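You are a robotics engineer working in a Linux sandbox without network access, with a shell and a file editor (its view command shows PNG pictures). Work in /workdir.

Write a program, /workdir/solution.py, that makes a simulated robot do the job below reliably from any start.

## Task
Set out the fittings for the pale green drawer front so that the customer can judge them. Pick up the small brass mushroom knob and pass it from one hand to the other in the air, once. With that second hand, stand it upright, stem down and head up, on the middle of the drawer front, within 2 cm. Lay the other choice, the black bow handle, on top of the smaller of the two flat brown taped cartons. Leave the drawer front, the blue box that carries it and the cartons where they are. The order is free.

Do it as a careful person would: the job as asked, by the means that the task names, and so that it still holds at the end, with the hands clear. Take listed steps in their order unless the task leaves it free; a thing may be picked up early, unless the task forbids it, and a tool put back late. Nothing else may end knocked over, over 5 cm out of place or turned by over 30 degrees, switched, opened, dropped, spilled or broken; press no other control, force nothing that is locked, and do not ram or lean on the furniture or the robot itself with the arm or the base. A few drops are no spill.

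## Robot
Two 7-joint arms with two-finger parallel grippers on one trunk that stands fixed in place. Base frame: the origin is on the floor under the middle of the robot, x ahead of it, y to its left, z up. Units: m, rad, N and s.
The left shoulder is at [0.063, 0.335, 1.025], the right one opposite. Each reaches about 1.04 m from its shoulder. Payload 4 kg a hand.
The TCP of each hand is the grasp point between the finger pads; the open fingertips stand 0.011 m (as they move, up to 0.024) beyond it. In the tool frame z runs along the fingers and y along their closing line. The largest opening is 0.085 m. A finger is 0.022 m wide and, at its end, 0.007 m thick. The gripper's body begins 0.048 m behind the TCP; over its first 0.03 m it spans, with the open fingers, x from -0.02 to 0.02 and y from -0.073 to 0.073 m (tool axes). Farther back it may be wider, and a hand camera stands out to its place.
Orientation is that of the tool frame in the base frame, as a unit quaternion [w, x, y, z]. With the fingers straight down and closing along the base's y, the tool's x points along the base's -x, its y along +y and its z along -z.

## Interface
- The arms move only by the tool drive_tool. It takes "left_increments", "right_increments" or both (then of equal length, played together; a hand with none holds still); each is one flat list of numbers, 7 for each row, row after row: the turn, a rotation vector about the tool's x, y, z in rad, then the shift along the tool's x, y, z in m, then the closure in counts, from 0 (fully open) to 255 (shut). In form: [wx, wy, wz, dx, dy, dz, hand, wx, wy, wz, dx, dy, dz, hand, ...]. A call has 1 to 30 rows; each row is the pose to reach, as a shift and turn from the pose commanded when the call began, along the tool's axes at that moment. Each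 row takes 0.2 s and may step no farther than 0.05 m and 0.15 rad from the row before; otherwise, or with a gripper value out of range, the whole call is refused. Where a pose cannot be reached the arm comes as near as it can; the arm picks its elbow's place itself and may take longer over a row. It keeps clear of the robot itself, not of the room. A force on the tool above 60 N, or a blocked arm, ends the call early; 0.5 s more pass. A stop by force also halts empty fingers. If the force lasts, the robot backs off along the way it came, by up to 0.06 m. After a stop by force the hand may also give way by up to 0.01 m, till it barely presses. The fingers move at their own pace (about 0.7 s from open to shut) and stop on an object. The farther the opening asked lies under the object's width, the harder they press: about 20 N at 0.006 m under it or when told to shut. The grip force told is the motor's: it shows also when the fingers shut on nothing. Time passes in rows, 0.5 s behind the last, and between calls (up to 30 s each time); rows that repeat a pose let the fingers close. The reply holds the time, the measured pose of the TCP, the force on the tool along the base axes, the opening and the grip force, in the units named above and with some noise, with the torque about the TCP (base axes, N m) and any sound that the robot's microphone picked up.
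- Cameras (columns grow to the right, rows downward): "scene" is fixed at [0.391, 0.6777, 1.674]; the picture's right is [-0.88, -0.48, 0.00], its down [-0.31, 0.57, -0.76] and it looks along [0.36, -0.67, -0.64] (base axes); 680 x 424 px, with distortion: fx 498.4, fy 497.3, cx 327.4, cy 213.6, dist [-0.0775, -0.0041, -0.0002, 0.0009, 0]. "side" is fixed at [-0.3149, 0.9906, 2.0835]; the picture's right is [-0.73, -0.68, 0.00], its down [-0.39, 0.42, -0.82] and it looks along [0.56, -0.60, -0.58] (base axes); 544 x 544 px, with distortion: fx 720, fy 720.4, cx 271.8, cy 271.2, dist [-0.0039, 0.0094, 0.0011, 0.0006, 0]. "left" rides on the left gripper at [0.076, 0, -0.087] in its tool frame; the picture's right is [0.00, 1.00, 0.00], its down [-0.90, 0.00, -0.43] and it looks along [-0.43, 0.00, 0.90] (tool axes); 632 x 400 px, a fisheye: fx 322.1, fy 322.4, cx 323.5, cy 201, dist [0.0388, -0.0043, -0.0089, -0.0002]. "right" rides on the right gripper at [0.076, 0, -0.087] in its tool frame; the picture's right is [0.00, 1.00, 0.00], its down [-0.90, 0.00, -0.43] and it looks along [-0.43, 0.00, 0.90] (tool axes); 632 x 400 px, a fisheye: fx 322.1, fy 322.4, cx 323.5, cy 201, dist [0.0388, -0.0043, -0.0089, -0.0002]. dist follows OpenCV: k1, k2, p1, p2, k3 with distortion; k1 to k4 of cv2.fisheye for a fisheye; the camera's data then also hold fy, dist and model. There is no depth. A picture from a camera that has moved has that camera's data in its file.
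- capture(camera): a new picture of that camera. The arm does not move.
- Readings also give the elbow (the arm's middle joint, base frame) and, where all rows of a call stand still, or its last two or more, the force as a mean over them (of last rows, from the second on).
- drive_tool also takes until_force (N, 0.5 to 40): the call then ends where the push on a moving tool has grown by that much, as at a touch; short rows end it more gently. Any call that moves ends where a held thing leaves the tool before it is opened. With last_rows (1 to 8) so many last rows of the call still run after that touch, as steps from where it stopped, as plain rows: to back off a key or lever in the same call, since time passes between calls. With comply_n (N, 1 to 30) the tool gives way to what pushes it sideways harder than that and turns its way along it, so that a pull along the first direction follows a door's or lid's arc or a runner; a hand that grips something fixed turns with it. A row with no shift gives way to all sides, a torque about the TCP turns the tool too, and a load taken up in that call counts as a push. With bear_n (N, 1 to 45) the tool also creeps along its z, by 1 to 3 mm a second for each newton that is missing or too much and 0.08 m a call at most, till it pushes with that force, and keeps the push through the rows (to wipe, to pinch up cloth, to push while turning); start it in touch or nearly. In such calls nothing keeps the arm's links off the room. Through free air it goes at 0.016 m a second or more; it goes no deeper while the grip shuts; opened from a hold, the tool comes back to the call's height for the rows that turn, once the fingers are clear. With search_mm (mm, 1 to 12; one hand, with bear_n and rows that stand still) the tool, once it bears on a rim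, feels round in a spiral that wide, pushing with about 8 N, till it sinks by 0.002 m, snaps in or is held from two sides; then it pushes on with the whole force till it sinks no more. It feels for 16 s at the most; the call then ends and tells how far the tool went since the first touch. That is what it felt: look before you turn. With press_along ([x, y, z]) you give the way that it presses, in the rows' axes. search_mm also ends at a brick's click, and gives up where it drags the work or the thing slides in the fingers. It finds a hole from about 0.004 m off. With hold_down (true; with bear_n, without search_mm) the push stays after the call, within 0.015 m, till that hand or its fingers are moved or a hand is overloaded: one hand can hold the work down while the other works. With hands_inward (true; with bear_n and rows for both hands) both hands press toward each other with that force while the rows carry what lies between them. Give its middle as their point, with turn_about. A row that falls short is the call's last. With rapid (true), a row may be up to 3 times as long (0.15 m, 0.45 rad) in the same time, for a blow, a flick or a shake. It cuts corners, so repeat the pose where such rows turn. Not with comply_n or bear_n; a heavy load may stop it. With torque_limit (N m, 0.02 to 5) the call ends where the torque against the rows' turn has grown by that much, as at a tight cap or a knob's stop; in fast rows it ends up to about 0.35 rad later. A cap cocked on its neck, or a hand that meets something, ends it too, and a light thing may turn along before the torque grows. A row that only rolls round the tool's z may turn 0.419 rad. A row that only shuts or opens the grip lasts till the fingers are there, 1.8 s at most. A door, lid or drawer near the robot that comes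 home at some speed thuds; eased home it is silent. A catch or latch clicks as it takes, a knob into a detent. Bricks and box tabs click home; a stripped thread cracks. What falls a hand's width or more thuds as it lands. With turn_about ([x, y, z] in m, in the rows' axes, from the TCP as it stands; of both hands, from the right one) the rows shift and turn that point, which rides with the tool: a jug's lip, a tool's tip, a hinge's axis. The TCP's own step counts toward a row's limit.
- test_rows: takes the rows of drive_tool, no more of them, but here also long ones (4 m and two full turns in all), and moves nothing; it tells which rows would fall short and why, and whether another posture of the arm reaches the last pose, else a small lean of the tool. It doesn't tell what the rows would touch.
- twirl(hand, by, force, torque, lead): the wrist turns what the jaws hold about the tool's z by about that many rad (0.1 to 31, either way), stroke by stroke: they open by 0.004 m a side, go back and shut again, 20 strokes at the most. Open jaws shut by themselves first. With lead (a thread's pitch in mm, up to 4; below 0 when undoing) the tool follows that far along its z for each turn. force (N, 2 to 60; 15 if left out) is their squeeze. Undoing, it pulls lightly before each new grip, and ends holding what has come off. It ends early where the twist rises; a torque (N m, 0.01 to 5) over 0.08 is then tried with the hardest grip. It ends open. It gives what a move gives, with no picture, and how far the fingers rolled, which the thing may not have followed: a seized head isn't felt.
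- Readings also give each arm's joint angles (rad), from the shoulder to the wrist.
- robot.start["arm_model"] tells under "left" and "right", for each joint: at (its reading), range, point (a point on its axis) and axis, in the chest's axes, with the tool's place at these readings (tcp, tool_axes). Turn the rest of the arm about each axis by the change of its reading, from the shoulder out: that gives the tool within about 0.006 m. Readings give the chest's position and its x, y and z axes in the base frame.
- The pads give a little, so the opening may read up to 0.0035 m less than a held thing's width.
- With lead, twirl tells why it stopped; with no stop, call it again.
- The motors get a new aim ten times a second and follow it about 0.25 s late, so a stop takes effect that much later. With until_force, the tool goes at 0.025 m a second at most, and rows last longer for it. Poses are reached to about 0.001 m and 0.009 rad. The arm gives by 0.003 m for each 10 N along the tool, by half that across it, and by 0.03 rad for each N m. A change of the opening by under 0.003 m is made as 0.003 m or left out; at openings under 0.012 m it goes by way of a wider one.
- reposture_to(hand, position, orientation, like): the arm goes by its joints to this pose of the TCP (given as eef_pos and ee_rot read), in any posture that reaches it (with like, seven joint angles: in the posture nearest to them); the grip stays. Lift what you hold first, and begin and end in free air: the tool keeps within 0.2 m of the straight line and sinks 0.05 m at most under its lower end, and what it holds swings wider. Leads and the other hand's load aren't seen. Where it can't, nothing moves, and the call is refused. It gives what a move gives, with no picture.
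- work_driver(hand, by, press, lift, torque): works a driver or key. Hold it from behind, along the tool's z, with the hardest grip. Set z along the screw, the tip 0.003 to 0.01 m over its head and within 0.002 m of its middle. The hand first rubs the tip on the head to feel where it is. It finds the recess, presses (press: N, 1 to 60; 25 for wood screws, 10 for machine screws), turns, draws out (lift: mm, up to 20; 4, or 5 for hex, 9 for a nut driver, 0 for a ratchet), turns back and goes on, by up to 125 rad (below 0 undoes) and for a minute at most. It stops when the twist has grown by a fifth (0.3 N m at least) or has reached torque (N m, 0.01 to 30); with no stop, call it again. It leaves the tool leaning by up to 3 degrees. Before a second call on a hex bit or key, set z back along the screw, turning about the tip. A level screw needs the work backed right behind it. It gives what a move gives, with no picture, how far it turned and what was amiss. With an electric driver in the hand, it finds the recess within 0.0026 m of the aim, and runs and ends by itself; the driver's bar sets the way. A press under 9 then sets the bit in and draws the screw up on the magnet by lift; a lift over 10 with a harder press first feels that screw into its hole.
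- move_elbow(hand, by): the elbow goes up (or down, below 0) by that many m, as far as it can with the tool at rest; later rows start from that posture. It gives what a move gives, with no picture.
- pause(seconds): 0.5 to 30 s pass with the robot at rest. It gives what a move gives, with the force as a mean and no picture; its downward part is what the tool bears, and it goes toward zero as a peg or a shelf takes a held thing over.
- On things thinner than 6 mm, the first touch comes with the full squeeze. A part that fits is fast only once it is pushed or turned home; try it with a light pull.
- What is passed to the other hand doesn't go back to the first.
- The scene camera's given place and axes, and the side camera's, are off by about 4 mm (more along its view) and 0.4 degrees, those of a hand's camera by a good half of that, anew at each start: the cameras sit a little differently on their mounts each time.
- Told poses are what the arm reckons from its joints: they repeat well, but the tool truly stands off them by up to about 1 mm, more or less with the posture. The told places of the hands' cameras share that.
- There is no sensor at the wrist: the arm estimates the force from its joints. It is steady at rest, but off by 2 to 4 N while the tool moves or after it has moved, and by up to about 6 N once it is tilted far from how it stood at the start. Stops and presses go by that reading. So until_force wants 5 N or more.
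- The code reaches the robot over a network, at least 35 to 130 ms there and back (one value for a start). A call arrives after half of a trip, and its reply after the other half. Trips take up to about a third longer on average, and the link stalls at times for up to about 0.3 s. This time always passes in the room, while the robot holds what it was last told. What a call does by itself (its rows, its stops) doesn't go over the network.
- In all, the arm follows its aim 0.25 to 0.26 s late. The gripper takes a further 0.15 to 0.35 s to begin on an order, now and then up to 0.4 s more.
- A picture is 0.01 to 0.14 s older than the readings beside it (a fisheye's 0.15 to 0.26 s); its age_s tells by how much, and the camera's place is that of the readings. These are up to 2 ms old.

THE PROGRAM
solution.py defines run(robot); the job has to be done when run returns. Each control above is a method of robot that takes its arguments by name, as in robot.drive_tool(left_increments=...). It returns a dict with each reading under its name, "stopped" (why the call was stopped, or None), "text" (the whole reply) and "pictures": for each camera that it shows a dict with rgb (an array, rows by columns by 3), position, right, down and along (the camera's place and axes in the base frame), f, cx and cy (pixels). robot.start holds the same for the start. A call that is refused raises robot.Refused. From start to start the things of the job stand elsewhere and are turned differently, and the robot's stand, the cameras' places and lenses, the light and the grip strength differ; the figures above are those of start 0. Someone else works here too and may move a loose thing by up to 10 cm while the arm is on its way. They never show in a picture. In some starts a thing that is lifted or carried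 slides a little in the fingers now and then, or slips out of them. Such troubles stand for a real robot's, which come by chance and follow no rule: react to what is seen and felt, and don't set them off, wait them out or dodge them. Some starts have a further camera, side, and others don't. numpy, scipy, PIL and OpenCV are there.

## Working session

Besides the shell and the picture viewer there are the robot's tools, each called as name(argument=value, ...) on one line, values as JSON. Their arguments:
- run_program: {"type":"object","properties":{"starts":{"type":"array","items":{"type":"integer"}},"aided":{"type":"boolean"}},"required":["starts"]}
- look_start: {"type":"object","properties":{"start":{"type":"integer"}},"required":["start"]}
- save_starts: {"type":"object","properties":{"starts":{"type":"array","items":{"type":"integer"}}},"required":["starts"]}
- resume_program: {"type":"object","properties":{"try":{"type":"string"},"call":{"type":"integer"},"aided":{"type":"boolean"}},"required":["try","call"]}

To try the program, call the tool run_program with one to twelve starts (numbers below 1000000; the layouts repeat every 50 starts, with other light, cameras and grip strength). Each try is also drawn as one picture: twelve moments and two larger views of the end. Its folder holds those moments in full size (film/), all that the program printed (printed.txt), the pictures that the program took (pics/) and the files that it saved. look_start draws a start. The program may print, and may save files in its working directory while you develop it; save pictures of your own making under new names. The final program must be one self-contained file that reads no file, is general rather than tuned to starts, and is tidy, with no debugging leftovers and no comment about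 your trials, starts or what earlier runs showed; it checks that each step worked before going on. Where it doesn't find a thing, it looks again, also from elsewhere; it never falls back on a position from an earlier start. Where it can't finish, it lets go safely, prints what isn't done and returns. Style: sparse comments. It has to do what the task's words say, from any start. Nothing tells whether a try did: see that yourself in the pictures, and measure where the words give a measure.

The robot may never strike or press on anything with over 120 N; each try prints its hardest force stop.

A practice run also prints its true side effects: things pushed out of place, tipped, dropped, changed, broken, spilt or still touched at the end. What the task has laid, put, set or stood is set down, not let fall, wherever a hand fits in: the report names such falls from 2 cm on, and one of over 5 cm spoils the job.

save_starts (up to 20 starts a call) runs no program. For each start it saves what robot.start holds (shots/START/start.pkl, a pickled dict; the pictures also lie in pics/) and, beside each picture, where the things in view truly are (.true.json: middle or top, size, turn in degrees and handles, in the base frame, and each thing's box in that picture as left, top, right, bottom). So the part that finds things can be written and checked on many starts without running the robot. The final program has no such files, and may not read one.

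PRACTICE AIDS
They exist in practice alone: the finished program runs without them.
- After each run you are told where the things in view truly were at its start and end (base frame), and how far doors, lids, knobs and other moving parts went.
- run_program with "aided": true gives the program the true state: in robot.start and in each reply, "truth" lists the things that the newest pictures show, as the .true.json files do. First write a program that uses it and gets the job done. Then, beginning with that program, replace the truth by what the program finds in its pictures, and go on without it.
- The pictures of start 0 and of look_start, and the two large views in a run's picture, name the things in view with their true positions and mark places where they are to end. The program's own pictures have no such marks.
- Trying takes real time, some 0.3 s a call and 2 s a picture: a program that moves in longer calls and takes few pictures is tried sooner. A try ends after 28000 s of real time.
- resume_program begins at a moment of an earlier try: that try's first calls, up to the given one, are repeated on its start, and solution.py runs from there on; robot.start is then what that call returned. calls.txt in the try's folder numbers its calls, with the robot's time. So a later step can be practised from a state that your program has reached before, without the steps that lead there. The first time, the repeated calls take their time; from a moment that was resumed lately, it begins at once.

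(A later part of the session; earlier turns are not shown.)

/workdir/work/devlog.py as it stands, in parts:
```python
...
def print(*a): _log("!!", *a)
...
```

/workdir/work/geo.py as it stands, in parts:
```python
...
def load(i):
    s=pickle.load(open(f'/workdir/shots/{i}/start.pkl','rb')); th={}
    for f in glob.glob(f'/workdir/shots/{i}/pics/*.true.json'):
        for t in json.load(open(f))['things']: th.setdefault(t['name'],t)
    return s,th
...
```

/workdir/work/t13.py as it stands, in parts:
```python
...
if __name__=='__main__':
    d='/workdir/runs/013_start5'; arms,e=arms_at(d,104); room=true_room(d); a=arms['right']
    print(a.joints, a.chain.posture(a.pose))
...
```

```bash
cd /workdir; cat src/c_plans.py
```

```text
# Planning

KNOB_JAWS, HANDLE_JAWS, PASS_JAWS = 0.044, 0.042, 0.048
AXIAL_HOLD = np.array([0.0, 0.0, 0.011])
PASS_HOLD, PASS_DIP = np.array([0.0035, 0.0, 0.013]), np.radians(14)
PAD_GRID = np.array([(x, 0, z) for x in np.arange(-0.009, 0.0091, 0.0005) for z in np.arange(-0.012, -0.0019, 0.0005)])
GOOD_GAP, LEAST_GAP = 0.010, 0.002


def best_plan(chain, options, penalty):
    """The cheapest of (cost, pose, ...) options once a costly penalty (None: no good) is added."""
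    best, best_cost = None, np.inf
    for option in sorted(options, key=lambda o: o[0]):
        if option[0] >= best_cost - 0.05:
            break
        extra = penalty(*option[1:])
        if extra is not None and option[0] + extra < best_cost and chain.posture(option[1]) is not None:
            best, best_cost = option, option[0] + extra
    return best and (best_cost, *best[1:])


def approach_penalty(room, chain, pose, widths, least=LEAST_GAP, backs=(0.02, 0.045, 0.07)):
    """A cost for the tightest place on the way along the fingers to a pose."""
    gap = np.inf
    for back, width in [(0, w) for w in widths] + [(b, max(widths)) for b in backs]:
        gap = min(gap, room.gap(chain.within_reach(backed(pose, back)), width))
        if gap < least:
            return None
    return 8 * (max(0, GOOD_GAP - gap) / GOOD_GAP) ** 2


def pad_hold(R, height, width, wish):
    """The place between the pads, nearest to the wish, to hold a point at this height with the pads clear of the top below."""
    tip = fingertip(width) * UP
    corners = tip + np.array([(x, y, 0) for x in (-0.011, 0.011) for y in (-width / 2 - 0.007, width / 2 + 0.007)])
    lowest = (corners @ R[2]).min() - 0.001
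    if wish @ R[2] - lowest <= height:
        return wish
    holds = tip + PAD_GRID
    holds = holds[holds @ R[2] - lowest <= height]
    return holds[np.linalg.norm(holds - wish, axis=1).argmin()] if len(holds) else None


def plan_view(room, chain, target, swing=0.0, distance=0.26):
    """A pose in free air from which the hand's camera sees the place round a point."""
    options, place = [], target + ring_points([(0.016, 0)], 6)
    for turned, steep in product(np.radians(np.arange(-60, 61, 15)), np.radians(np.arange(25, 91, 5))):
        R = aim(chain.bearing(target) + turned, steep - np.radians(12))
        sight = aim(chain.bearing(target) + turned, steep)[:, 2]
        for far in distance + np.arange(0, 0.31, 0.03):
            if chain.reaches(pose := pose_at(target - far * sight, R, CAMERA_AT)):
                options.append((chain.strain(pose) + 2 * abs(turned - swing) + 2 * abs(steep - 0.96) + 8 * far, pose))

    def penalty(pose):
        if room.gap(pose, KNOB_JAWS) < 0.04:
            return None
        return 4 * np.any([block.hides(pose.p + pose.R @ CAMERA_AT, place) for block in room.blocks()], 0).mean()

    return best_plan(chain, options, penalty)


def hold_angle(axis):
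    """The knob's axis in the tool: 0 with the head to the camera, 90 degrees with it to the palm."""
    return np.arctan2(-axis[2], axis[0])


def held_axis(angle):
    return np.array([np.cos(angle), 0, -np.sin(angle)])


def knob_grips(chain, knob, dips=np.radians(np.r_[20:70:5, 70:121:10])):
    """Grips on the knob as (cost, pose): across the rim of its head or, if it lies, from any side."""
    bearing, ground = chain.bearing(knob.head), knob.head[2] - rest_height(knob.axis)
    if is_lying(knob):
        grips = [(heading(knob.axis) + skew, dip, 0, 12 * abs(wrapped(skew, np.pi)), knob.head - 0.008 * abs(np.sin(skew)) * knob.axis)
                 for skew in np.radians(np.arange(0, 360, 10)) for dip in dips]
    else:
        grips = [(bearing + swing, dip, roll, 5 * abs(roll), knob.head)
                 for swing in np.radians(np.arange(-90, 91, 7.5)) for dip in dips
                 for roll in (degrees(0, -12, 12, -24, 24) if dip < 1 and knob.axis[2] > 0 else [0])]
    for azimuth, dip, roll, cost, point in grips:
        R = aim(azimuth, dip, roll)
        for aside in (0, -0.006, 0.006) if dip > 1.2 else (0,):
            hold = pad_hold(R, point[2] - ground, KNOB_WIDTH, (AXIAL_HOLD if dip > 0.65 else PASS_HOLD) + aside * X)
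            if hold is not None and chain.reaches(pose := pose_at(point, R, hold)):
                yield cost + 300 * abs(aside) + chain.strain(pose) + 0.5 * (1 - np.cos(azimuth - bearing)), pose


def resting_ways(axis):
    """For each way in which the held knob can be set down, the tool's dip and axes that do it."""
    ways = {}
    for name, end in (("upright", axis), ("inverted", -axis)):
        dip = hold_angle(end)
        if abs(axis[1]) < 0.45 and 0 < dip < 2:
            ways[name] = dip, turn_between(aim(0, dip) @ end, UP) @ aim(0, dip)
    dips = np.radians(np.arange(22, 129, 4))
    slopes = axis[0] * np.cos(dips) - axis[2] * np.sin(dips)
    best = np.argmin(abs(slopes - np.sin(LYING_SLOPE)) + 0.1 * abs(dips - 1))
    if -0.1 < slopes[best] < 0.56:
        ways["lying"] = dips[best], aim(0, dips[best])
    return ways


def can_pass(held):
    return abs(held.axis[2]) > 0.985 and abs(held.head[0]) < 0.0035


def giver_wish(held):
    """How far a hold is from one that serves for the pass."""
    if can_pass(held):
        return 12 * np.linalg.norm(held.axis[:2])
    ways = resting_ways(held.axis)
    flat = [ways[name][0] for name in ("upright", "inverted") if name in ways and ways[name][0] > 0.34]
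    return 6 + 2 * abs(flat[0] - 0.9) if flat else 14 if "lying" in ways else 40


def taker_wish(held):
    """How far a hold is from one that stands the knob on the drawer front."""
    ways = resting_ways(held.axis)
    if "upright" in ways and ways["upright"][0] > 0.2:
        return min(8, 12 * abs(ways["upright"][0] - 0.4))
    return 14 + 2 * abs(ways["lying"][0] - 0.9) if "lying" in ways else 22 if "inverted" in ways else 40


def plan_knob_pick(room, chain, knob, wish):
    options = [(cost + wish(knob_in_tool(knob, pose)), pose) for cost, pose in knob_grips(chain, knob)]
    for least in (LEAST_GAP, -0.012):
        plan = best_plan(chain, options, lambda pose: approach_penalty(room, chain, pose, (KNOB_WIDTH, KNOB_JAWS), least))
        if plan:
            return plan
    return None


def plan_standing(room, chain, held, spot, axes, leans=(0,), shorts=(0,)):
    """The pose that sets a held knob on a spot; if need be leaning a little, or short of the spot."""
    bearing, options = chain.bearing(spot), []
    for lean in leans:
        leaning = turn(Y, lean) @ axes
        axis = leaning @ held.axis
        down = KNOB_HEIGHT if axis[2] > 0.9 else 0.006
        base = spot + UP * (rest_height(axis) - down * axis[2])
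        for azimuth, short in product(bearing + np.radians(np.arange(-100, 101, 4)), shorts):
            pose = pose_at(base - short * level(bearing), turn(UP, azimuth) @ leaning, held.head - down * held.axis)
            if chain.reaches(pose):
                options.append((chain.strain(pose) + 20 * abs(lean) + 400 * short + 2 * (1 - np.cos(azimuth - bearing)), pose))
    plan = best_plan(chain, options, lambda pose: approach_penalty(room, chain, pose, (KNOB_WIDTH, KNOB_JAWS), backs=(0.02, 0.05)))
    return plan and plan[1]


def plan_on_front(room, chain, held):
    """The pose that stands the knob on the drawer front, with its foot just short of the drill mark."""
    upright = resting_ways(held.axis).get("upright")
    leans = degrees(0, -3, -6, -9, 2, 4, 5, 6, 7, 8, 9, 10)
    return upright and plan_standing(room, chain, held, room.front.top, upright[1], leans, (0.008, 0.011, 0.014))


def plan_put_down(room, chain, held, near, order):
    """A pose that sets the knob down, the best way up, where the same hand can take it from straight above."""
    spots, ways = [], resting_ways(held.axis)
    for top in (room.small, room.large, room.counter):
        points, frees = room.spots(top, 0.0125 if top is room.large else 0.02)
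        for point, free, hazard in zip(points, frees, room.hazard(points, 0.09)):
            above = pose_at(point + KNOB_HEIGHT * UP, aim(0, np.pi / 2), AXIAL_HOLD)
            if free > 0.024 and chain.reaches(above):
                spots.append((point, 3 * np.linalg.norm(point - near) + 0.3 * chain.strain(above) + hazard, min(free, 0.07)))
    for name in [name for name in order if name in ways]:
        axes = ways[name][1]
        ranked = sorted(spots, key=lambda s: s[1] + (0.15 if name == "lying" else 0.05) / s[2])
        reached = [p for p, _, _ in ranked if chain.reaches(Pose(p + 0.02 * UP, turn(UP, chain.bearing(p)) @ axes))]
        for point in reached[:30] + reached[30::15]:
            grips = [grip for grip in knob_grips(chain, Knob(point + KNOB_HEIGHT * UP, UP), [np.pi / 2])
                     if np.linalg.norm((grip[1].p - point)[:2]) < 0.001]
            if best_plan(chain, grips, lambda pose: approach_penalty(room, chain, pose, (KNOB_JAWS,), 0.007)):
                if pose := plan_standing(room, chain, held, point, axes):
                    return pose
    return None


def crosswise(axis, side):
    """The taker's axes in those of the giver, who holds the knob with its head to the palm or away from it."""
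    return aim(side * np.pi / 2, -np.sign(axis[2]) * np.pi / 2).T @ aim(0, PASS_DIP)


def taker_pose(giver, held, side):
    return pose_at(giver.p + giver.R @ held.head, giver.R @ crosswise(held.axis, side), PASS_HOLD)


def plan_pass(room, giver, taker, axis):
    """The giver's pose for the pass, low over the drawer front, and the side that the taker comes from."""
    options, held = [], Knob(AXIAL_HOLD, axis)
    crossings = [(side, crosswise(axis, side)) for side in (-1, 1)]
    rolls = np.radians(np.arange(-60, 61, 10) if axis[2] < 0 else np.r_[-130:-69:10, 70:131:10])
    bearing = taker.bearing(room.front.top)
    for swing, dip, roll in product(np.radians(np.arange(-40, 41, 10)), degrees(-5, 0, 5, 10, 15, 20), rolls):
        R = aim(bearing + swing, dip, roll)
        for side, crossing in crossings:
            if (first_R := R @ crossing.T)[2, 0] <= 0:
                continue
            for u, rise in product((-0.02, -0.06, -0.1), (0.065, 0.08, 0.095, 0.12)):
                head = room.front.at(u, 0, FRONT_TOP + rise)
                first, second = pose_at(head, first_R, AXIAL_HOLD), pose_at(head, R, PASS_HOLD)
                if taker.reaches(second) and giver.reaches(first) and giver.reaches(backed(first, 0.05)):
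                    cost = 30 * rise - 10 * u + abs(roll) + abs(swing) + giver.strain(first) + taker.strain(second)
                    options.append((cost, first, side))

    def penalty(first, side):
        second = taker_pose(first, held, side)
        if min(room.gap(pose, PASS_JAWS) for pose in (first, backed(first, 0.07), second, backed(second, 0.09))) < 0.02:
            return None
        return None if taker.posture(second) is None else 0

    plan = best_plan(giver, options, penalty)
    return plan and plan[1:]


def handle_in_tool(handle, pose):
    """The handle in the tool frame, once the pads have turned it square."""
    skew = turn(UP, wrapped(heading(pose.R[:, 1]) + np.pi / 2 - heading(handle.along), np.pi))
    return Handle(pose.R.T @ (handle.bar - pose.p), pose.R.T @ skew @ handle.along, pose.R.T @ skew @ handle.posts)


def handle_grip(handle, azimuth, dip):
    R = aim(azimuth, dip)
    return pose_at(handle.bar + 0.002 * UP, R, pad_hold(R, BAR_HEIGHT / 2 + 0.0012, BAR_WIDTH, np.array([0, 0, 0.015])))


def handle_grips(chain, handle):
    """Grips across the middle of the bar as (cost, pose, dip)."""
    for side, skew, dip in product((0, np.pi), degrees(0, -15, 15, -30, 30, -42, 42), np.radians(np.arange(30, 101, 5))):
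        azimuth = heading(handle.along) + side + skew
        if chain.reaches(pose := handle_grip(handle, azimuth, dip)):
            yield chain.strain(pose) + 8 * abs(skew) - 2 * np.cos(azimuth - chain.bearing(handle.bar)) - dip, pose, dip


def plan_laying(room, chain, held, top, spots, spread=90):
    """The pose that lays a held handle flat, well inside the free part of a top."""
    up = np.cross(held.along, held.posts)
    flat = turn_between(up * np.sign(up @ (1, 0, -1)), UP)
    flat = turn(UP, np.pi / 2 - heading(-flat[:, 1])) @ flat
    outline, options = handle_points(held), []
    for spot in spots:
        for swing in np.radians(np.arange(-spread, spread + 1, 10)):
            pose = pose_at(spot + UP * BAR_HEIGHT / 2, turn(UP, chain.bearing(spot) + swing) @ flat, held.bar)
            if chain.reaches(shifted(pose, 0.01 * UP)):
                free = room.free_radius(top, pose.p + outline @ pose.R.T).min()
                if free > 0.012:
                    options.append((chain.strain(pose) + 0.08 / min(free, 0.05) + abs(swing), pose))
    return best_plan(chain, options, lambda pose: approach_penalty(room, chain, shifted(pose, 0.002 * UP), (BAR_WIDTH, HANDLE_JAWS)))


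def free_spots(room, top, least, spacing):
    points, free = room.spots(top, spacing)
    return points[free > least]


def handy_spots(room, chain):
    """Spots on the counter where the arm can take the handle at any slant."""
    spots = free_spots(room, room.counter, 0.09, 0.03)
    return spots[np.argsort(abs(np.linalg.norm((spots - chain.shoulder)[:, :2], axis=1) - 0.66))[:25]]


def plan_handle_pick(room, chain, handle):
    """The best grip on the handle; one that can also lay it on the carton is preferred."""
    spots, laying = free_spots(room, room.small, 0.04, 0.025), {}

    def penalty(pose, dip):
        tight = approach_penalty(room, chain, pose, (BAR_WIDTH, HANDLE_JAWS))
        if tight is None:
            return None
        if dip not in laying:
            square = handle_grip(handle, heading(handle.along), dip)
            plan = plan_laying(room, chain, handle_in_tool(handle, square), room.small, spots, 50)
            laying[dip] = min(plan[0], 9) if plan else 9
        return tight + laying[dip]

    return best_plan(chain, list(handle_grips(chain, handle)), penalty)


def footprint(thing):
    """A box round a loose thing, to keep the hands off it."""
    if isinstance(thing, Knob):
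        return Slab(thing.head + UP * (0.03 - rest_height(thing.axis)), 0, (0.042, 0.042), 0.03)
    middle = thing.bar + thing.posts * POST_LENGTH / 2
    return Slab(middle + 0.008 * UP, heading(thing.along), (BAR_LENGTH, BAR_WIDTH + POST_LENGTH), 0.02)


def displacement(old, new):
    """The shift and the turn about the vertical between two sightings of a thing."""
    if isinstance(old, Handle):
        return new.bar - old.bar, wrapped(heading(new.along) - heading(old.along), np.pi)
    if abs(new.axis[2] - old.axis[2]) > 0.3:
        return new.head - old.head, np.pi
    return new.head - old.head, wrapped(heading(new.axis) - heading(old.axis)) if is_lying(old) else 0.0
```

```bash
cd /workdir; cat src/d_arms.py; cat work/devlog.py
```

```text
# Motion

OPENINGS = (0.0, 0.0084, 0.018, 0.0319, 0.042, 0.0519, 0.0693, 0.0853)
CLOSURES = (255, 230, 200, 160, 130, 100, 50, 0)


class Router:
    """Finds a way for an arm that keeps off the room and the other arm: short, and low with a load."""

    def __init__(self, arm, room, goal, margin):
        self.arm, self.room, self.chain, self.margin = arm, room, arm.chain, margin
        self.ends = [arm.goal, goal]
        self.end_gaps = [room.gap(end, arm.span(), arm.load) - 0.002 for end in self.ends]
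        self.other = arm.other.body(arm.other.goal, arm.other.joints)
        posture = self.chain.posture(goal)
        self.goal_spacing = self.spacing(goal, arm.joints if posture is None else posture)
        self.least_spacing = min(0.03, self.spacing(arm.goal, arm.joints) - 0.003, self.goal_spacing - 0.003)

    def spacing(self, pose, joints):
        (points, thickness), (others, other_thickness) = self.arm.body(pose, joints), self.other
        return (cdist(points, others) - thickness[:, None] - other_thickness).min()

    def is_clear(self, pose):
        near_ends = [gap + 0.12 * np.linalg.norm(pose.p - end.p) for end, gap in zip(self.ends, self.end_gaps)]
        gap = self.room.gap(pose, self.arm.span(), self.arm.load)
        return gap >= min(self.margin, *near_ends) and self.chain.stretch(pose) > 0.29

    def stations(self):
        """The start, the goal, and poses at which the way may turn."""
        room, load = self.room, self.arm.load
        poses = [backed(end, back) for end in self.ends for back in (0.04, 0.09, 0.16)]
        for pose in blend(*self.ends, (0, 0.25, 0.5, 0.75, 1)):
            clear = 0.07 if load is None else 0.024 - (load @ pose.R[2]).min()
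            heights = [top + clear for top in (LARGE_TOP, SMALL_TOP, FRONT_TOP, FRONT_TOP + 0.05, FRONT_TOP + 0.13)]
            for back, z in product((0, 0.06, 0.14, 0.25), heights + [pose.p[2]]):
                poses.append(Pose(np.r_[(pose.p - back * level(self.chain.bearing(pose.p)))[:2], z], pose.R))
        return self.ends + [pose for pose in map(self.chain.within_reach, poses) if self.is_clear(pose)]

    def tolls(self, stations):
        """The cost of going straight from each station to each other one."""
        places, load = np.array([pose.p for pose in stations]), self.arm.load
        i, j = np.triu_indices(len(places), 1)
        points = np.linspace(places[i], places[j], 8)
        blocked = np.any([(block.distance(points) < 0.005).any(0) for block in self.room.blocks()], 0)
        hazard = 0 if load is None else self.room.hazard(points, 0.02 + 0.4 * np.ptp(load, axis=0).max()).mean(0)
        tolls = np.zeros((len(places), len(places)))
        tolls[i, j] = np.linalg.norm(places[i] - places[j], axis=1) * (1 + 12 * hazard) + 2 * blocked + 0.03
        return tolls + tolls.T

    def leg(self, a, b, joints):
        """The steps from one pose to another and the posture they end in, if the way is free."""
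        steps = [self.chain.within_reach(pose) for pose in way([a, b], 0.035 if self.arm.load is None else 0.022)]
        if not all(map(self.is_clear, steps[len(steps) // 2::-1] + steps[len(steps) // 2 + 1:])):
            return None
        for pose in steps:
            joints, error = self.chain.track(joints, pose, 6)
            if (error > 0.004 or self.room.distance(self.chain.links(joints), 0.08) < 0.062
                    or self.spacing(pose, joints) < self.least_spacing):
                return None
        return steps, joints

    def search(self, budget=500):
        if self.goal_spacing < 0.008:
            return None
        stations = self.stations()
        tolls = self.tolls(stations)
        to_go = dijkstra(tolls, indices=1)
        reached, queue, at, cost = {0: ([], self.arm.joints)}, [], 0, 0.0
        while at != 1:
            for n in set(range(len(stations))) - set(reached):
                heappush(queue, (cost + tolls[at, n] + 1.2 * to_go[n], cost + tolls[at, n], at, n))
            leg = None
            while leg is None:
                if not queue or budget == 0:
                    return None
                _, cost, before, at = heappop(queue)
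                if at not in reached:
                    leg, budget = self.leg(stations[before], stations[at], reached[before][1]), budget - 1
            reached[at] = reached[before][0] + leg[0] + leg[0][-1:], leg[1]
        return reached[1][0]


class Arm:
    """One arm with its hand: what it was told, what it reads and what it holds."""

    def __init__(self, robot, hand):
        self.robot, self.hand, self.chain = robot, hand, Chain(robot.start, hand)
        self.other, self.load, self.closure = None, None, 0
        self.read(robot.start)
        self.goal = self.pose

    def read(self, reply):
        w, x, y, z = reply[self.hand + "_ee_rot"]
        self.pose = Pose(np.array(reply[self.hand + "_eef_pos"]), Rotation.from_quat([x, y, z, w]).as_matrix())
        self.joints = np.array(reply[self.hand + "_joint angles"])
        self.width = reply[self.hand + "_gripper_width"]

    def take(self, reply):
        """Takes in a reply; tells why the arm stopped early, if it did."""
        stopped = reply["stopped"]
        if stopped:
            reply = self.robot.pause(seconds=0.6)
        for arm in (self, self.other):
            arm.read(reply)
            if not arm.holds():
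                arm.load = None
        if stopped:
            self.goal = self.pose
        return stopped

    def holds(self):
        return self.closure == 255 and self.width > 0.004

    def span(self):
        return round(float(np.clip(self.width, 0.002, 0.085)), 3)

    def body(self, pose, joints):
        """Points on the hand and the arm, and how thick it is round them."""
        hand, links = pose.p + np.vstack(hand_points(self.span()))[::5] @ pose.R.T, self.chain.links(joints)
        return np.vstack([hand, links]), np.r_[np.full(len(hand), 0.005), np.full(len(links), 0.048)]

    def drive(self, poses, **options):
        """Plays a row for each pose; tells why the arm stopped early, if it did."""
        poses = [step for a, b in zip([self.goal] + poses, poses) for step in way([a, b], 0.045)]
        for first in range(0, len(poses), 30):
            part, (p, R) = poses[first:first + 30], self.goal
            rows = [float(x) for pose in part for x in (*rotvec(R.T @ pose.R), *(R.T @ (pose.p - p)), self.closure)]
            reply = self.robot.drive_tool(**{self.hand + "_increments": rows}, **options)
            self.goal = part[-1]
            if stopped := self.take(reply):
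                return stopped
        distance, angle = apart(self.goal, self.pose)
        if distance > 0.012 or angle > 0.07:
            self.goal = self.pose
            return "the arm fell short"
        return None

    def follow(self, poses):
        if reason := self.drive(poses):
            raise Setback(f"{self.hand} hand: {reason}")

    def steps_to(self, pose, step):
        steps = [self.chain.within_reach(p) for p in way([self.goal, pose], step)]
        return steps + steps[-1:]

    def line(self, pose, step):
        self.follow(self.steps_to(pose, step))

    def touch(self, pose, force, step):
        """Creeps to a pose, or till something is in the way; tells how far off it ended."""
        self.drive(way([self.goal, pose], step) + [pose], until_force=force)
        return apart(self.goal, pose)[0]

    def jaws(self, width):
        self.closure = int(round(np.interp(width, OPENINGS, CLOSURES)))
        if abs(self.width - width) > 0.002:
            self.drive([self.goal])
        if width and abs(self.width - width) > 0.004:
            self.drive([self.goal] * 3)

    def grip(self, least, most):
        self.jaws(0)
        self.drive([self.goal] * 2)
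        return least < self.width < most

    def withdraw(self, by):
        """Draws the fingers back along their length."""
        near = backed(self.goal, 0.03)
        steps = way([self.goal, near], 0.006) + way([near, backed(self.goal, by)], 0.015)
        self.drive([self.chain.within_reach(pose) for pose in steps + steps[-1:]])

    def travel(self, room, goal):
        """Goes to a pose by a free way; tells whether there was one."""
        if max(apart(self.goal, goal)) < 0.001:
            return True
        for margin in (0.03 if self.load is None else 0.017, 0.011):
            if steps := Router(self, room, goal, margin).search():
                self.follow(steps)
                return True
        return False

    def rest_pose(self, yaw):
        azimuth = yaw + np.sign(self.chain.shoulder[1]) * 0.15
        return Pose(self.chain.shoulder + 0.42 * level(azimuth) + 0.28 * UP, aim(azimuth, np.radians(32)))

    def unwind(self, pose):
        """Goes through free air to a pose, into an elbow-up posture."""
        x, y, z, w = Rotation.from_matrix(pose.R).as_quat().tolist()
        reply = self.robot.reposture_to(hand=self.hand, position=pose.p.tolist(), orientation=[w, x, y, z],
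                                        like=self.chain.posture(pose).tolist())
        self.goal = pose
        if stopped := self.take(reply):
            raise Setback(f"{self.hand} hand: {stopped}")

    def rest(self, room):
        """Goes out of the way if it can; tells whether it did."""
        pose = self.rest_pose(room.yaw)
        if max(apart(self.goal, pose)) > 0.03 and not self.travel(room, pose):
            return False
        if abs(wrapped(self.joints - self.chain.posture(pose))).max() > 0.6:
            self.unwind(pose)
        return True


# DEV: logging
import pickle as _pickle, time as _time, traceback as _tb, sys as _sys
_KEEP = ("_eef_pos", "_ee_rot", "_gripper_width", "joint angles")
_JOB = []
class _Spy:
    def __init__(s, robot):
        s.r = robot; s.start = robot.start; s.Refused = robot.Refused; s.state = dict(robot.start); s.log = []; s.n = 0; s.t = _time.process_time()
        _pickle.dump({k: v for k, v in robot.start.items() if k != "pictures"}, open("start.pkl", "wb"))
        _SPY.append(s); s.truth = {t["name"]: t for t in robot.start.get("truth") or []}
    def __getattr__(s, name):
        def call(**kw):
            cpu = _time.process_time() - s.t
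            try: r = getattr(s.r, name)(**kw)
            finally: s.t = _time.process_time()
            s.n += 1; s.state.update({k: v for k, v in r.items() if k != "pictures"})
            who = "<".join(f.name for f in _tb.extract_stack()[::-1][1:8] if f.name not in ("drive", "follow", "persist", "run", "_run", "<genexpr>", "<listcomp>", "views", "<module>", "take", "travel", "wrapped_", "knob_step", "handle_step", "_run_code", "_run_module_code", "run_path"))
            if name == "capture":
                s.truth = {t["name"]: t for t in r.get("truth") or []}
                keep = {k: v for k, v in s.state.items() if k.endswith(_KEEP)}
                s.log.append(dict(keep, n=s.n, camera=kw["camera"], who=who, truth=r.get("truth"), held=_JOB and _JOB[0].held and [np.array(x) for x in _JOB[0].held]))
                _pickle.dump(s.log, open("log.pkl", "wb"))
                _log(s.n, "capture", kw["camera"], who, "cpu %.1f" % cpu if cpu > 1.5 else "")
            elif name != "pause":
                h = kw.get("hand") or ("left" if "left_increments" in kw else "right")
                rows = len(kw.get(h + "_increments", [])) // 7
                odd = [k for k in r if "reach" in k or "sound" in k or "heard" in k]
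                _log(s.n, "t%.0f" % r["clock"], h[0].upper(), who, rows, np.round(r[h + "_eef_pos"], 3).tolist(), "q", np.round(r[h + "_joint angles"], 1).tolist(), "w%.1f" % (1e3 * r[h + "_gripper_width"]), "F", r[h + "_ft_force"], "STOP " + r["stopped"][:80] if r["stopped"] else "", [(k, r[k]) for k in odd] or "", "cpu %.1f" % cpu if cpu > 1.5 else "")
            return r
        return call
_SPY = []
_LOGF = open("dev.txt", "w", buffering=1)
def _log(*a): _print(*a, file=_LOGF)
_print = print
def print(*a): _log("!!", *a)
def _wrap(name):
    f = globals()[name]
    def wrapped_(view, *a, **k):
        r = f(view, *a, **k); T = _SPY[0].truth; msg = ""
        t = T.get("bow handle" if "handle" in name else "brass knob")
        if name == "measured":
            t = T.get({.3: "drawer front", .262: "runner kit carton"}.get(round(a[0].size[0], 3)))
            _log("   measured", a[0].size, "kept" if r is a[0] else "moved %s yaw %.1f" % (np.round(1e3 * (r.top - a[0].top)[:2], 1), np.degrees(r.yaw)), "err %s" % np.round(1e3 * (r.top - t["centre"])[:2], 1) if t else ""); return r
        if r is not None:
            w = knob_in_room(r, view.pose) if "held" in name else r
            c = w.bar + .0115 * w.posts if "handle" in name else w.head - .009 * w.axis
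            msg = "at %s " % np.round(c, 3) + ("yaw %.0f" % np.degrees(heading(w.along)) if "handle" in name else "tilt %.0f az %.0f" % (np.degrees(np.arccos(np.clip(w.axis[2], -1, 1))), np.degrees(heading(w.axis))))
            if "held" in name: msg += " hold %s a%.0f ay%.2f" % (np.round(1e3 * r.head, 1), np.degrees(hold_angle(r.axis)), r.axis[1])
            if t: msg += " | err %s" % np.round(1e3 * (c - t["centre"]), 1)
        _log("  ", name, "guess" if len(a) > 1 else "", msg or "None", "| true %s tilt %s yaw %s" % (t["centre"], t["tilt"], t["yaw"]) if t else "", np.round(getattr(view, "last", []), 2))
        return r
    globals()[name] = wrapped_
for _n in ("spot_knob", "spot_handle", "spot_held_knob", "measured"): _wrap(_n)
SPOTTERS.update(knob=spot_knob, handle=spot_handle)
_drive = Arm.drive
def drive(self, poses, **o):
    r = _drive(self, poses, **o); d, a = apart(self.goal, self.pose)
    if d > .0015 or a > .012: _log("   off %.1f mm %.3f rad" % (1e3 * d, a))
    return r
Arm.drive = drive
_init = Job.__init__
def _i(self, robot): _init(self, robot); _JOB.append(self)
Job.__init__ = _i
_search = Router.search
def search(self, *a):
    t = _time.process_time(); r = _search(self, *a)
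    if r is None: _log("   NO ROUTE", self.arm.hand, self.margin, "spacing %.3f" % self.goal_spacing, "t%.1f" % (_time.process_time() - t))
    return r
Router.search = search
_run = run
def run(robot):
    try: _run(_Spy(robot))
    finally: _LOGF.flush(); _print([l.strip()[3:60] for l in open("dev.txt") if l.startswith("!!")][-12:])
```

```bash
cd /workdir; cat src/e_job.py
```

```text
# The job

SPOTTERS = {"knob": spot_knob, "handle": spot_handle}
OUTLINES = {"knob": knob_points, "handle": handle_points}


class Job:
    def __init__(self, robot):
        self.robot = robot
        self.arms = left, right = [Arm(robot, hand) for hand in HANDS]
        left.other, right.other = right, left
        self.eyes = Eyes(robot.start, self.arms)
        self.room, self.last_seen, self.placed = None, {}, set()
        self.swings = cycle(degrees(0, 0, 30, -30, 0, 50, -50))
        self.active, self.held = left, None
        self.giver, self.passed = None, False

    # Looking and moving

    def look(self, arm):
        return self.eyes.hand_view(self.robot.capture(camera=arm.hand)["pictures"][arm.hand], arm)

    def views_in_place(self):
        yield from map(self.look, self.arms)
        for camera in self.eyes.fixed:
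            yield View(self.robot.capture(camera=camera)["pictures"][camera])

    def look_at(self, target, **wishes):
        """A close view of a point, by the hand that has the better place for it; None if neither has one."""
        plans = [(plan[0] - 1.5 * (arm is self.active), plan[1], arm) for arm in self.arms
                 if not arm.holds() and (plan := plan_view(self.room, arm.chain, target, **wishes))]
        if not plans:
            return None
        _, pose, arm = min(plans, key=lambda plan: plan[0])
        if arm.width < 0.03:
            arm.jaws(KNOB_JAWS)
        self.go(arm, pose)
        return self.look(arm)

    def go(self, arm, pose, make_way=True):
        """Travels to a pose; an idle other arm makes way."""
        room, self.active = self.room, arm
        if not make_way and arm.travel(room, pose):
            return
        if not arm.other.holds():
            arm.other.rest(room)
        if not (arm.travel(room, pose) or not arm.holds() and arm.rest(room) and arm.travel(room, pose)):
            raise Setback(f"{arm.hand} hand: no free way")

    def by_distance(self, point):
        return sorted(self.arms, key=lambda arm: np.linalg.norm(point - arm.chain.shoulder))

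    def survey(self):
        """Finds the drawer front and the cartons."""
        for yaw in degrees(0, -22, 22):
            for arm in sorted(self.arms, key=lambda arm: -yaw * arm.chain.shoulder[1]):
                arm.unwind(arm.rest_pose(yaw))
            if front := find_front(self.views_in_place()):
                break
        else:
            raise Setback("the drawer front was not found")
        self.room, self.active = Room(front), self.by_distance(front.top)[0]
        if view := self.look_at(front.at(-0.03, 0.02), distance=0.34):
            self.room = room = Room(measured(view, front, "green"))
            room.small = measured(view, room.small, "brown", [room.front, room.box])
            room.large = measured(view, room.large, "brown", [room.front, room.box, room.small])
            if knob := spot_knob(view, room):
                self.note("knob", knob)
        return True

    def measure_front(self, view):
        if np.linalg.norm(view.eye - self.room.front.top) < 0.42:
            self.room.set_front(measured(view, self.room.front, "green"))

    def search_views(self, name):
        """Views of the place where a thing was last, and then of everywhere it may have gone."""
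        room, last = self.room, self.last_seen.get(name)
        if last is not None:
            yield self.look_at(last, swing=next(self.swings))
        yield from self.views_in_place()
        places = [top.at(u * top.size[0], v * top.size[1]) + 0.01 * UP for top, us, vs in (
            (room.front, [0], [0]), (room.small, [0, 0.35], [-0.28, 0.28]), (room.large, [-0.4], [-0.25, 0.25]),
            (room.counter, [-0.25, 0.2], [-0.2, 0.3]), (room.oven, [-0.28], [-0.25, 0.25])) for u in us for v in vs]
        first = last if last is not None else (room.small if name == "knob" else room.counter).top
        for place in sorted(places, key=lambda place: np.linalg.norm(place - first)):
            yield self.look_at(place, swing=next(self.swings))

    def search(self, name):
        """Finds a thing; one that is seen from afar or only in part gets a closer look."""
        room, spot = self.room, SPOTTERS[name]
        room.loose.pop(name, None)
        for view in filter(None, self.search_views(name)):
            thing = spot(view, room)
            if thing and (np.linalg.norm(thing[0] - view.eye) > 0.35 or view.sees(OUTLINES[name](thing), room.blocks()).mean() < 0.7):
                room.loose[name] = footprint(thing)
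                view = self.look_at(thing[0] - 0.005 * UP) or view
                del room.loose[name]
                thing = spot(view, room) or spot(view, room, thing)
            if thing:
                self.measure_front(view)
                self.note(name, thing)
                return thing
        raise Setback(f"the {name} was not found")

    def note(self, name, thing):
        self.last_seen[name] = thing[0]
        self.room.loose[name] = footprint(thing)

    def note_below(self, name, arm):
        """Keeps in mind where a thing lands if it leaves the hand here."""
        point = arm.pose.p + 0.012 * arm.pose.R[:, 2]
        self.last_seen[name] = np.r_[point[:2], max(self.room.height_under(point), OVEN_TOP) + 0.012]

    # Picking up and setting down

    def pick(self, arm, name, thing, pose, jaws, widths):
        """Brings the fingers round a thing, looking on the way, and grips it; gives the thing as last seen."""
        self.note(name, thing)
        arm.jaws(jaws)
        self.go(arm, arm.chain.within_reach(backed(pose, 0.07)))
        self.placed.discard(name)
        for back in (0.03, 0.0, None):
            seen = SPOTTERS[name](self.look(arm), self.room, thing)
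            if seen is None and back == 0.03:
                raise Setback(f"the {name} is not where it was")
            seen = seen or thing
            shift, twist = displacement(thing, seen)
            self.note(name, seen)
            if np.linalg.norm(shift) > (0.015 if back == 0.03 else 0.007) or abs(twist) > 0.2:
                raise Setback(f"the {name} has moved")
            spin = turn(UP, twist)
            pose, thing = Pose(seen[0] + spin @ (pose.p - thing[0]), spin @ pose.R), seen
            if back:
                arm.line(backed(pose, back), 0.01)
            elif (back == 0 or np.linalg.norm(shift) > 0.001) and arm.touch(pose, 12, 0.004) > 0.004:
                raise Setback(f"the fingers met something on the way to the {name}")
        if not arm.grip(*widths):
            arm.jaws(jaws)
            raise Setback(f"the grip on the {name} failed")
        del self.room.loose[name]
        return thing

    def carry(self, arm, pose, make_way=True):
        """Lifts a load that is still down, and takes it to a pose."""
        if make_way:
            arm.other.rest(self.room)
        if self.room.distance(arm.goal.p + arm.load @ arm.goal.R.T) < 0.008:
            arm.line(shifted(arm.goal, 0.018 * UP), 0.005)
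        self.go(arm, arm.chain.within_reach(pose), make_way=False)
        if not arm.holds():
            raise Setback("the load has slipped out")

    def lower(self, arm, pose, slack, jaws):
        """Lowers the load till the top bears it, lets go and draws back."""
        for force in (6, 9):
            if arm.touch(shifted(pose, -slack * UP), force, 0.0025) < slack + 0.004 or not arm.holds():
                break
        arm.jaws(jaws)
        arm.withdraw(0.07)

    def back_off(self):
        """After a setback, empty hands leave what they are close to."""
        for arm in self.arms:
            if self.room and not arm.holds() and self.room.gap(arm.goal, arm.span()) < 0.03:
                if self.room.gap(arm.chain.within_reach(backed(arm.goal, 0.05)), arm.span()) > 0.008:
                    arm.withdraw(0.05)

    def let_go(self):
        """Sets down whatever is still held, on the top below it."""
        for arm in self.arms:
            if arm.holds():
                height = arm.pose.p[2] - max(self.room.height_under(arm.pose.p), OVEN_TOP)
                self.lower(arm, shifted(arm.goal, -height * UP), 0, KNOB_JAWS)

    def persist(self, step, tries):
        """Repeats a step till it finds its work done."""
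        for _ in range(tries):
            try:
                if step():
                    return True
            except (Setback, self.robot.Refused) as setback:
                print("Setback:", setback)
                self.back_off()
        self.let_go()
        return False

    # The handle

    def handle_step(self):
        arm = next((arm for arm in self.arms if arm.holds()), None)
        if arm is None:
            handle = self.search("handle")
            points = handle_points(handle)
            laid = abs(points[:, 2].min() - SMALL_TOP) < 0.006 and self.room.small.inset(points).min() > 0
            if laid and "handle" in self.placed:
                return True
            del self.room.loose["handle"]
            for arm in self.by_distance(handle.bar):
                if plan := plan_handle_pick(self.room, arm.chain, handle):
                    break
            else:
                self.note("handle", handle)
                if laid:
                    return True
                raise Setback("the handle is out of reach")
            handle = self.pick(arm, "handle", handle, plan[1], HANDLE_JAWS, (0.005, 0.016))
            self.held = handle_in_tool(handle, arm.pose)
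            arm.load = handle_points(self.held)
        self.lay_handle(arm)
        return False

    def lay_handle(self, arm):
        """Lays the handle on the small carton or, if this grip can't, where it is easier to take."""
        room = self.room
        plan = (plan_laying(room, arm.chain, self.held, room.small, free_spots(room, room.small, 0.03, 0.015))
                or plan_laying(room, arm.chain, self.held, room.counter, handy_spots(room, arm.chain), 10))
        if plan is None:
            raise Setback("no place for the handle is within reach")
        try:
            self.carry(arm, shifted(plan[1], 0.018 * UP))
        finally:
            self.note_below("handle", arm)
        self.lower(arm, plan[1], 0.002, 0.03)
        self.placed.add("handle")

    # The knob

    def knob_stands(self, knob):
        offset = self.room.front.local(knob.head)
        return knob.axis[2] > 0.95 and abs(offset[2] - KNOB_HEIGHT) < 0.008 and np.linalg.norm(offset[:2]) < 0.0175

    def knob_step(self):
        arm = self.giver and (self.giver.other if self.passed else self.giver)
        if arm is None or not arm.holds():
            knob = self.search("knob")
            if self.passed and "knob" in self.placed and self.knob_stands(knob):
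                return True
            arm = self.pick_knob(knob)
        try:
            by_rim = self.check_hold(arm)
            if by_rim and not self.passed and can_pass(self.held):
                self.pass_knob()
            elif by_rim and self.passed and (pose := plan_on_front(self.room, arm.chain, self.held)):
                self.set_down(arm, pose)
            else:
                order = ("upright", "lying", "inverted") if self.passed else ("upright", "inverted", "lying")
                pose = plan_put_down(self.room, arm.chain, self.held, arm.pose.p, order)
                if pose is None:
                    self.note_below("knob", arm)
                    self.let_go()
                    raise Setback("no place for the knob is within reach")
                self.set_down(arm, pose)
        except Setback:
            self.note_below("knob", self.giver.other if self.passed else self.giver)
            raise
        return False

    def pick_knob(self, knob):
        room, passed_hold = self.room, Knob(PASS_HOLD, held_axis(PASS_DIP))
        del room.loose["knob"]
        if self.passed:
            arms = [self.giver.other]
        else:
            arms = [self.giver, self.giver.other] if self.giver else self.by_distance(knob.head)
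            arms = [arm for arm in arms if plan_on_front(room, arm.other.chain, passed_hold)] or arms
        for arm in arms:
            if plan := plan_knob_pick(room, arm.chain, knob, taker_wish if self.passed else giver_wish):
                break
        else:
            self.note("knob", knob)
            raise Setback("the knob is out of reach")
        if not self.passed:
            self.giver = arm
        knob = self.pick(arm, "knob", knob, plan[1], KNOB_JAWS, (0.02 if is_lying(knob) else 0.027, 0.036))
        self.held = knob_in_tool(knob, arm.pose)
        return arm

    def check_hold(self, arm):
        """Measures how the knob sits in the fingers; tells whether they have it across the rim."""
        if not arm.holds():
            raise Setback("the knob has slipped out")
        by_rim = abs(arm.width - KNOB_WIDTH) < 0.0025
        if by_rim:
            self.held = spot_held_knob(self.look(arm), self.held) or self.held
        arm.load = knob_points(self.held)
        return by_rim

    def set_down(self, arm, pose):
        """Sets the knob down, unless it has shifted in the fingers so far that it needs a new plan."""
        planned, was_by_rim = self.held, abs(arm.width - KNOB_WIDTH) < 0.0025
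        self.carry(arm, shifted(pose, 0.018 * UP), make_way=False)
        by_rim = self.check_hold(arm)
        slide = pose.R @ (self.held.head - planned.head)
        if by_rim != was_by_rim or np.linalg.norm(slide[:2]) > 0.004 or planned.axis @ self.held.axis < 0.98:
            return
        self.note_below("knob", arm)
        self.lower(arm, shifted(pose, -slide), 0.003 if by_rim else 0.012, KNOB_JAWS)
        self.placed.add("knob")

    def pass_knob(self):
        giver, taker, room = self.giver, self.giver.other, self.room
        plan = plan_pass(room, giver.chain, taker.chain, UP * np.sign(self.held.axis[2]))
        if plan is None:
            raise Setback("the hands can't meet")
        pose, side = plan
        taker.jaws(PASS_JAWS)
        ready = backed(taker_pose(pose, self.held, side), 0.09)
        if is_ready := taker.travel(room, ready):
            self.measure_front(self.look(taker))
        self.carry(giver, pose, make_way=not is_ready)
        self.go(taker, ready)
        taker.line(backed(taker_pose(giver.pose, self.held, side), 0.04), 0.012)
        try:
            if not (self.check_hold(giver) and can_pass(self.held)):
                raise Setback("the knob has shifted in the fingers")
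            meeting = taker_pose(giver.pose, self.held, side)
            taker.line(backed(meeting, 0.03), 0.006)
            if taker.touch(meeting, 8, 0.005) > 0.003 or not giver.holds() or not taker.grip(0.028, 0.034):
                raise Setback("the second hand did not get hold of the knob")
        except Setback:
            taker.jaws(PASS_JAWS)
            taker.withdraw(0.07)
            raise
        self.held = knob_in_tool(knob_in_room(self.held, giver.pose), taker.pose)
        giver.jaws(0.04)
        self.passed = taker.holds()
        giver.withdraw(0.07)
        self.active = taker
        if not taker.holds():
            raise Setback("the knob has slipped out")

    def clear_hands(self):
        return all([arm.rest(self.room) for arm in self.arms])


def run(robot):
    job = Job(robot)
    if not job.persist(job.survey, 2):
        print("Not done: the drawer front was not found, so nothing was moved.")
        return
    steps = {"the handle does not lie on the small carton": (job.handle_step, 12),
             "the knob was not passed and stood on the drawer front": (job.knob_step, 25)}
    # The second round sees that everything still holds.
    for _ in range(2):
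        undone = [lack for lack, (step, tries) in steps.items() if not job.persist(step, tries)]
    if not job.persist(job.clear_hands, 3):
        undone.append("the hands are not clear")
    print("Not done: " + "; ".join(undone) + "." if undone else "Done.")
```

```bash
cd /workdir; cp -r src work/src_ctx4; cat work/t13.py; grep -n -B3 -A4 "NO ROUTE" runs/013_start*/dev.txt | cut -c1-230 | sed 's/runs\/013_//' | head -70
```

```text
from vis import *
exec(open('/workdir/src/d_arms.py').read())
import types
def arms_at(d,n):
    s=pickle.load(open(d+'/start.pkl','rb')); e=[e for e in runlog(d) if e['n']==n][0]
    rb=types.SimpleNamespace(start=s); arms={h:Arm(rb,h) for h in HANDS}
    for h,a in arms.items(): a.read(e); a.goal=a.pose; a.other=arms['left' if h=='right' else 'right']
    return arms,e
if __name__=='__main__':
    d='/workdir/runs/013_start5'; arms,e=arms_at(d,104); room=true_room(d); a=arms['right']
    print(a.joints, a.chain.posture(a.pose))
    goal=plan_view(room,a.chain,np.array([.905,-.125,.981]))[1]
    j=a.joints
    for p in way([a.pose,goal],.035):
        p=a.chain.within_reach(p); j,err=a.chain.track(j,p,6); print(j,'%.4f'%err,'%.3f %.3f'%(room.distance(a.chain.links(j),.1),room.gap(p,.044)))
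start14/dev.txt-73-52 t113 L go<look_at<search_views 4 [0.445, -0.076, 0.992] q [1.6, 0.5, 0.7, 1.9, -2.6, -0.5, 1.9] w43.9 F [-1.7, -1.3, -0.4]   
start14/dev.txt-74-53 capture left look<look_at<search_views<search 
start14/dev.txt-75-   spot_knob  at [ 0.57  -0.099  0.883] tilt 0 az 0 | err [0.4 0.  0. ] | true [0.57, -0.099, 0.883] tilt 0 yaw 49.0 [1. 1.]
start14/dev.txt:76:   NO ROUTE left 0.03 spacing 0.218 t5.0
start14/dev.txt:77:   NO ROUTE left 0.011 spacing 0.218 t5.0
start14/dev.txt-78-54 t129 L rest<go<pick 18 [0.477, 0.399, 1.304] q [1.6, -0.7, 0.5, 1.8, -1.9, -1.5, 2.1] w43.9 F [-0.8, -1.9, 0.5]   cpu 11.5
start14/dev.txt-79-55 t137 L unwind<rest<go<pick<pick_knob 0 [0.478, 0.399, 1.304] q [-0.2, -0.4, 0.0, 1.8, -0.0, 0.7, 0.0] w43.9 F [-0.5, 0.2, -0.7]   
start14/dev.txt-80-56 t142 L go<pick<pick_knob 19 [0.57, -0.099, 0.973] q [0.6, 1.0, -0.5, 0.5, 0.5, 1.7, -0.1] w43.9 F [-0.4, 0.7, -0.4]   
start14/dev.txt-81-57 capture left look<pick<pick_knob 
--
start14/dev.txt-91-64 capture left look<check_hold 
start14/dev.txt-92-   spot_held_knob  at [ 0.57  -0.1    0.881] tilt 0 az 0 hold [-0.5  0.1 13. ] a90 ay0.00 | err [-0.2 -0.6 -1.6] | true [0.57, -0.099, 0.883] tilt 0 yaw 49.0 [0.88 0.91]
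start14/dev.txt-93-65 t152 R jaws<pass_knob 1 [0.479, -0.396, 1.305] q [-0.1, -0.4, 0.0, 1.8, -0.0, 0.7, 0.0] w48.4 F [-1.2, 3.7, -0.7]   
start14/dev.txt:94:   NO ROUTE right 0.03 spacing -0.050 t0.0
start14/dev.txt:95:   NO ROUTE right 0.011 spacing -0.050 t0.0
start14/dev.txt-96-66 t154 L line<carry<pass_knob 5 [0.57, -0.1, 0.921] q [0.6, 1.1, -0.6, 0.6, 0.5, 1.5, -0.2] w30.4 F [-0.7, -0.3, -1.6]   
start14/dev.txt-97-67 t160 L go<carry<pass_knob 27 [0.796, 0.187, 1.14] q [-0.4, 0.9, -1.0, 0.8, 0.2, 1.0, 0.6] w30.4 F [0.2, -0.9, -1.9]   
start14/dev.txt-98-68 t165 R go<pass_knob 18 [0.722, 0.121, 1.154] q [-2.0, -0.8, -2.1, 1.5, 0.9, -0.5, -0.6] w48.4 F [-1.3, 3.2, 0.9]   
start14/dev.txt-99-69 t167 R line<pass_knob 6 [0.761, 0.148, 1.142] q [-2.1, -0.8, -2.2, 1.3, 1.0, -0.5, -0.7] w48.4 F [-2.3, 0.9, 0.4]   
--
start21/dev.txt-120-86 capture right look<look_at<search_views<search 
start21/dev.txt-121-   spot_handle  at [ 0.804 -0.11   0.981] yaw 16 | err [0.5 1.  0. ] | true [0.803, -0.111, 0.981] tilt 0 yaw 16.0 [1.24 1.  ]
start21/dev.txt-122-   measured [0.3  0.14] moved [ 1.5 -0.9] yaw -0.5 err [1.9 0.1]
start21/dev.txt:123:   NO ROUTE right 0.03 spacing 0.471 t6.7
start21/dev.txt:124:   NO ROUTE right 0.011 spacing 0.471 t7.7
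start21/dev.txt-125-87 t213 R rest<go<look_at 12 [0.478, -0.397, 1.305] q [-2.4, 0.4, -2.6, 1.8, 0.6, 0.8, -0.5] w43.5 F [-1.4, 2.1, -1.3]   cpu 16.8
start21/dev.txt-126-88 t222 R unwind<rest<go<look_at<search_views<search 0 [0.478, -0.396, 1.305] q [-0.2, -0.4, 0.0, 1.8, -0.0, 0.7, 0.0] w43.5 F [-1.0, 2.4, 0.6]   
start21/dev.txt-127-89 t225 R go<look_at<search_views 14 [0.726, -0.065, 1.174] q [0.2, 0.8, 0.3, 0.7, -1.1, 1.5, 1.3] w43.5 F [-1.6, 0.7, -1.1]   
start21/dev.txt-128-90 capture right look<look_at<search_views<search 
--
start5/dev.txt-145-104 capture right look<look_at<search_views<search 
start5/dev.txt-146-   spot_knob  at [0.864 0.077 1.08 ] tilt 0 az 0 | err [0.9 1.1 0. ] | true [0.863, 0.076, 1.08] tilt 0 yaw 67.0 [1.03 1.  ]
start5/dev.txt-147-   measured [0.3  0.14] moved [-0.2  0.4] yaw 0.3 err [0.  0.8]
start5/dev.txt:148:   NO ROUTE right 0.03 spacing 0.660 t7.9
start5/dev.txt:149:   NO ROUTE right 0.011 spacing 0.660 t7.5
start5/dev.txt-150-105 t224 R rest<go<look_at 16 [0.477, -0.399, 1.304] q [-1.4, -0.5, -0.5, 1.8, 2.2, -1.1, -2.3] w44.4 F [0.3, 1.6, -2.0]   cpu 16.5
start5/dev.txt-151-106 t232 R unwind<rest<go<look_at<search_views<search 0 [0.477, -0.398, 1.305] q [-0.2, -0.4, 0.0, 1.8, -0.0, 0.7, 0.0] w44.4 F [2.2, -1.5, -2.4]   
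start5/dev.txt-152-107 t236 R go<look_at<search_views 14 [0.833, -0.247, 1.066] q [-0.1, 1.0, 0.4, 0.6, -1.2, 1.4, 1.4] w44.4 F [-1.0, 1.7, 2.2]   
start5/dev.txt-153-108 capture right look<look_at<search_views<search 
```

```bash
cd /workdir; cat work/vis.py; cat work/data.py | head -60; python3 -c "
import pickle;s=pickle.load(open('runs/013_start5/start.pkl','rb'));print(s['arm_model']['right']['range'])"
```

```text
import sys,time; sys.path.insert(0,'/workdir/work')
from data import *
from geo import load
exec(open('/workdir/src/a_geometry.py').read()+open('/workdir/src/b_vision.py').read()+open('/workdir/src/c_plans.py').read())
np.set_printoptions(linewidth=200,suppress=True,precision=3)
class A:
    def __init__(s,r,h):
        w,x,y,z=r[h+'_ee_rot']; s.hand=h; s.pose=Pose(np.array(r[h+'_eef_pos']),Rotation.from_quat([x,y,z,w]).as_matrix()); s.width=r[h+'_gripper_width']
@lru_cache(None)
def eyes_of(d):
    pics={p.split('000_')[1][:-4]:loadpic(p) for p in glob.glob(d+'/pics/000_*.png')}
    n=int(d.split('start')[1]); s,th=load(n%50)
    if os.path.exists(d+'/start.pkl'): s=pickle.load(open(d+'/start.pkl','rb'))
    else: assert n<50
    return Eyes(dict(s,pictures=pics or s['pictures']),[A(s,h) for h in HANDS]),th
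def view_of(e):
    pic=loadpic(e['png']); ey,th=eyes_of(e['run'])
    return ey.hand_view(pic,A(e,e['camera'])) if e['camera'] in HANDS else View(pic)
def thing(e,name):
    t=[t for t in e['truth'] or [] if t['name']==name]; return t[0] if t else None
def true_room(d):
    D=eyes_of(d)[1]['drawer front']; return Room(Slab((*D['centre'][:2],FRONT_TOP),np.radians(D['yaw']),FRONT_SIZE,.018))
def entries(*pats):
    return [e for p in pats for d in sorted(glob.glob('/workdir/runs/%s*'%p)) if os.path.exists(d+'/log.pkl') for e in runlog(d)]
def crop(e,v,at,size,contours=(),px=210,text=''):
    im=cv2.imread(e['png']); c=v.project(at); h=v.pixels(size,at); sc=px/(2*h)
    M=np.array([[sc,0,px/2-sc*c[0]],[0,sc,px/2-sc*c[1]]]); im=cv2.warpAffine(im,M,(px,px),flags=cv2.INTER_CUBIC)
    im=np.clip(im*(1.0 if im.mean()>90 else 90/max(im.mean(),30)),0,255).astype(np.uint8)
    for ct in contours:
        for p,s in zip(v.project(ct.points),ct.sides): cv2.circle(im,tuple(np.rint((M@[*p,1])*16).astype(int).tolist()),12,(255,255,0) if s else (255,0,255),-1,cv2.LINE_AA,4)
    cv2.putText(im,'%s:%d %s'%(e['run'].split('runs/')[1].replace('_start','/'),e['n'],text),(2,12),0,.38,(0,255,255),1); return im
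def true_handle(t):
    a=level(np.radians(t['yaw'])); n=np.cross(UP,a); return Handle(np.array(t['centre'])-.0115*n,a,n)
import sys; sys.path.insert(0,'/workdir/work')
import glob, pickle, os, cv2, numpy as np
from geo import loadpic
from mont import mont
def runlog(d):
    log=pickle.load(open(d+'/log.pkl','rb'))
    pngs=sorted((p for p in glob.glob(d+'/pics/*.png') if not os.path.basename(p).startswith('000')),key=lambda p:int(os.path.basename(p).split('_')[0]))
    pngs=pngs[len(pngs)-len(log):] if len(pngs)>len(log) else pngs
    for e,p in zip(log,pngs):
        assert p.endswith(e['camera']+'.png'),(d,p,e['camera']); e['png']=p; e['run']=d
    return [e for e in log if 'png' in e]
def rundir(n): return glob.glob('/workdir/runs/%03d_*'%n)[0]
if __name__=='__main__':
    log={e['n']:e for e in runlog(rundir(int(sys.argv[1])))}; ims=[]
    for n in eval(sys.argv[2]):
        im=cv2.imread(log[n]['png']); cv2.putText(im,'%d %s'%(n,log[n]['camera']),(5,20),0,.7,(0,255,255),2); ims.append(im)
    c=int(sys.argv[3]) if len(sys.argv)>3 else 4
    mont(ims,c,'/workdir/work/m1.png',(474,300) if c>3 else None)
[[-3.05433, 3.05433], [-2.19911, 2.19911], [-3.05433, 3.05433], [0.03491, 2.53073], [-3.05433, 3.05433], [-2.04204, 2.04204], [-3.05433, 3.05433]]
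```

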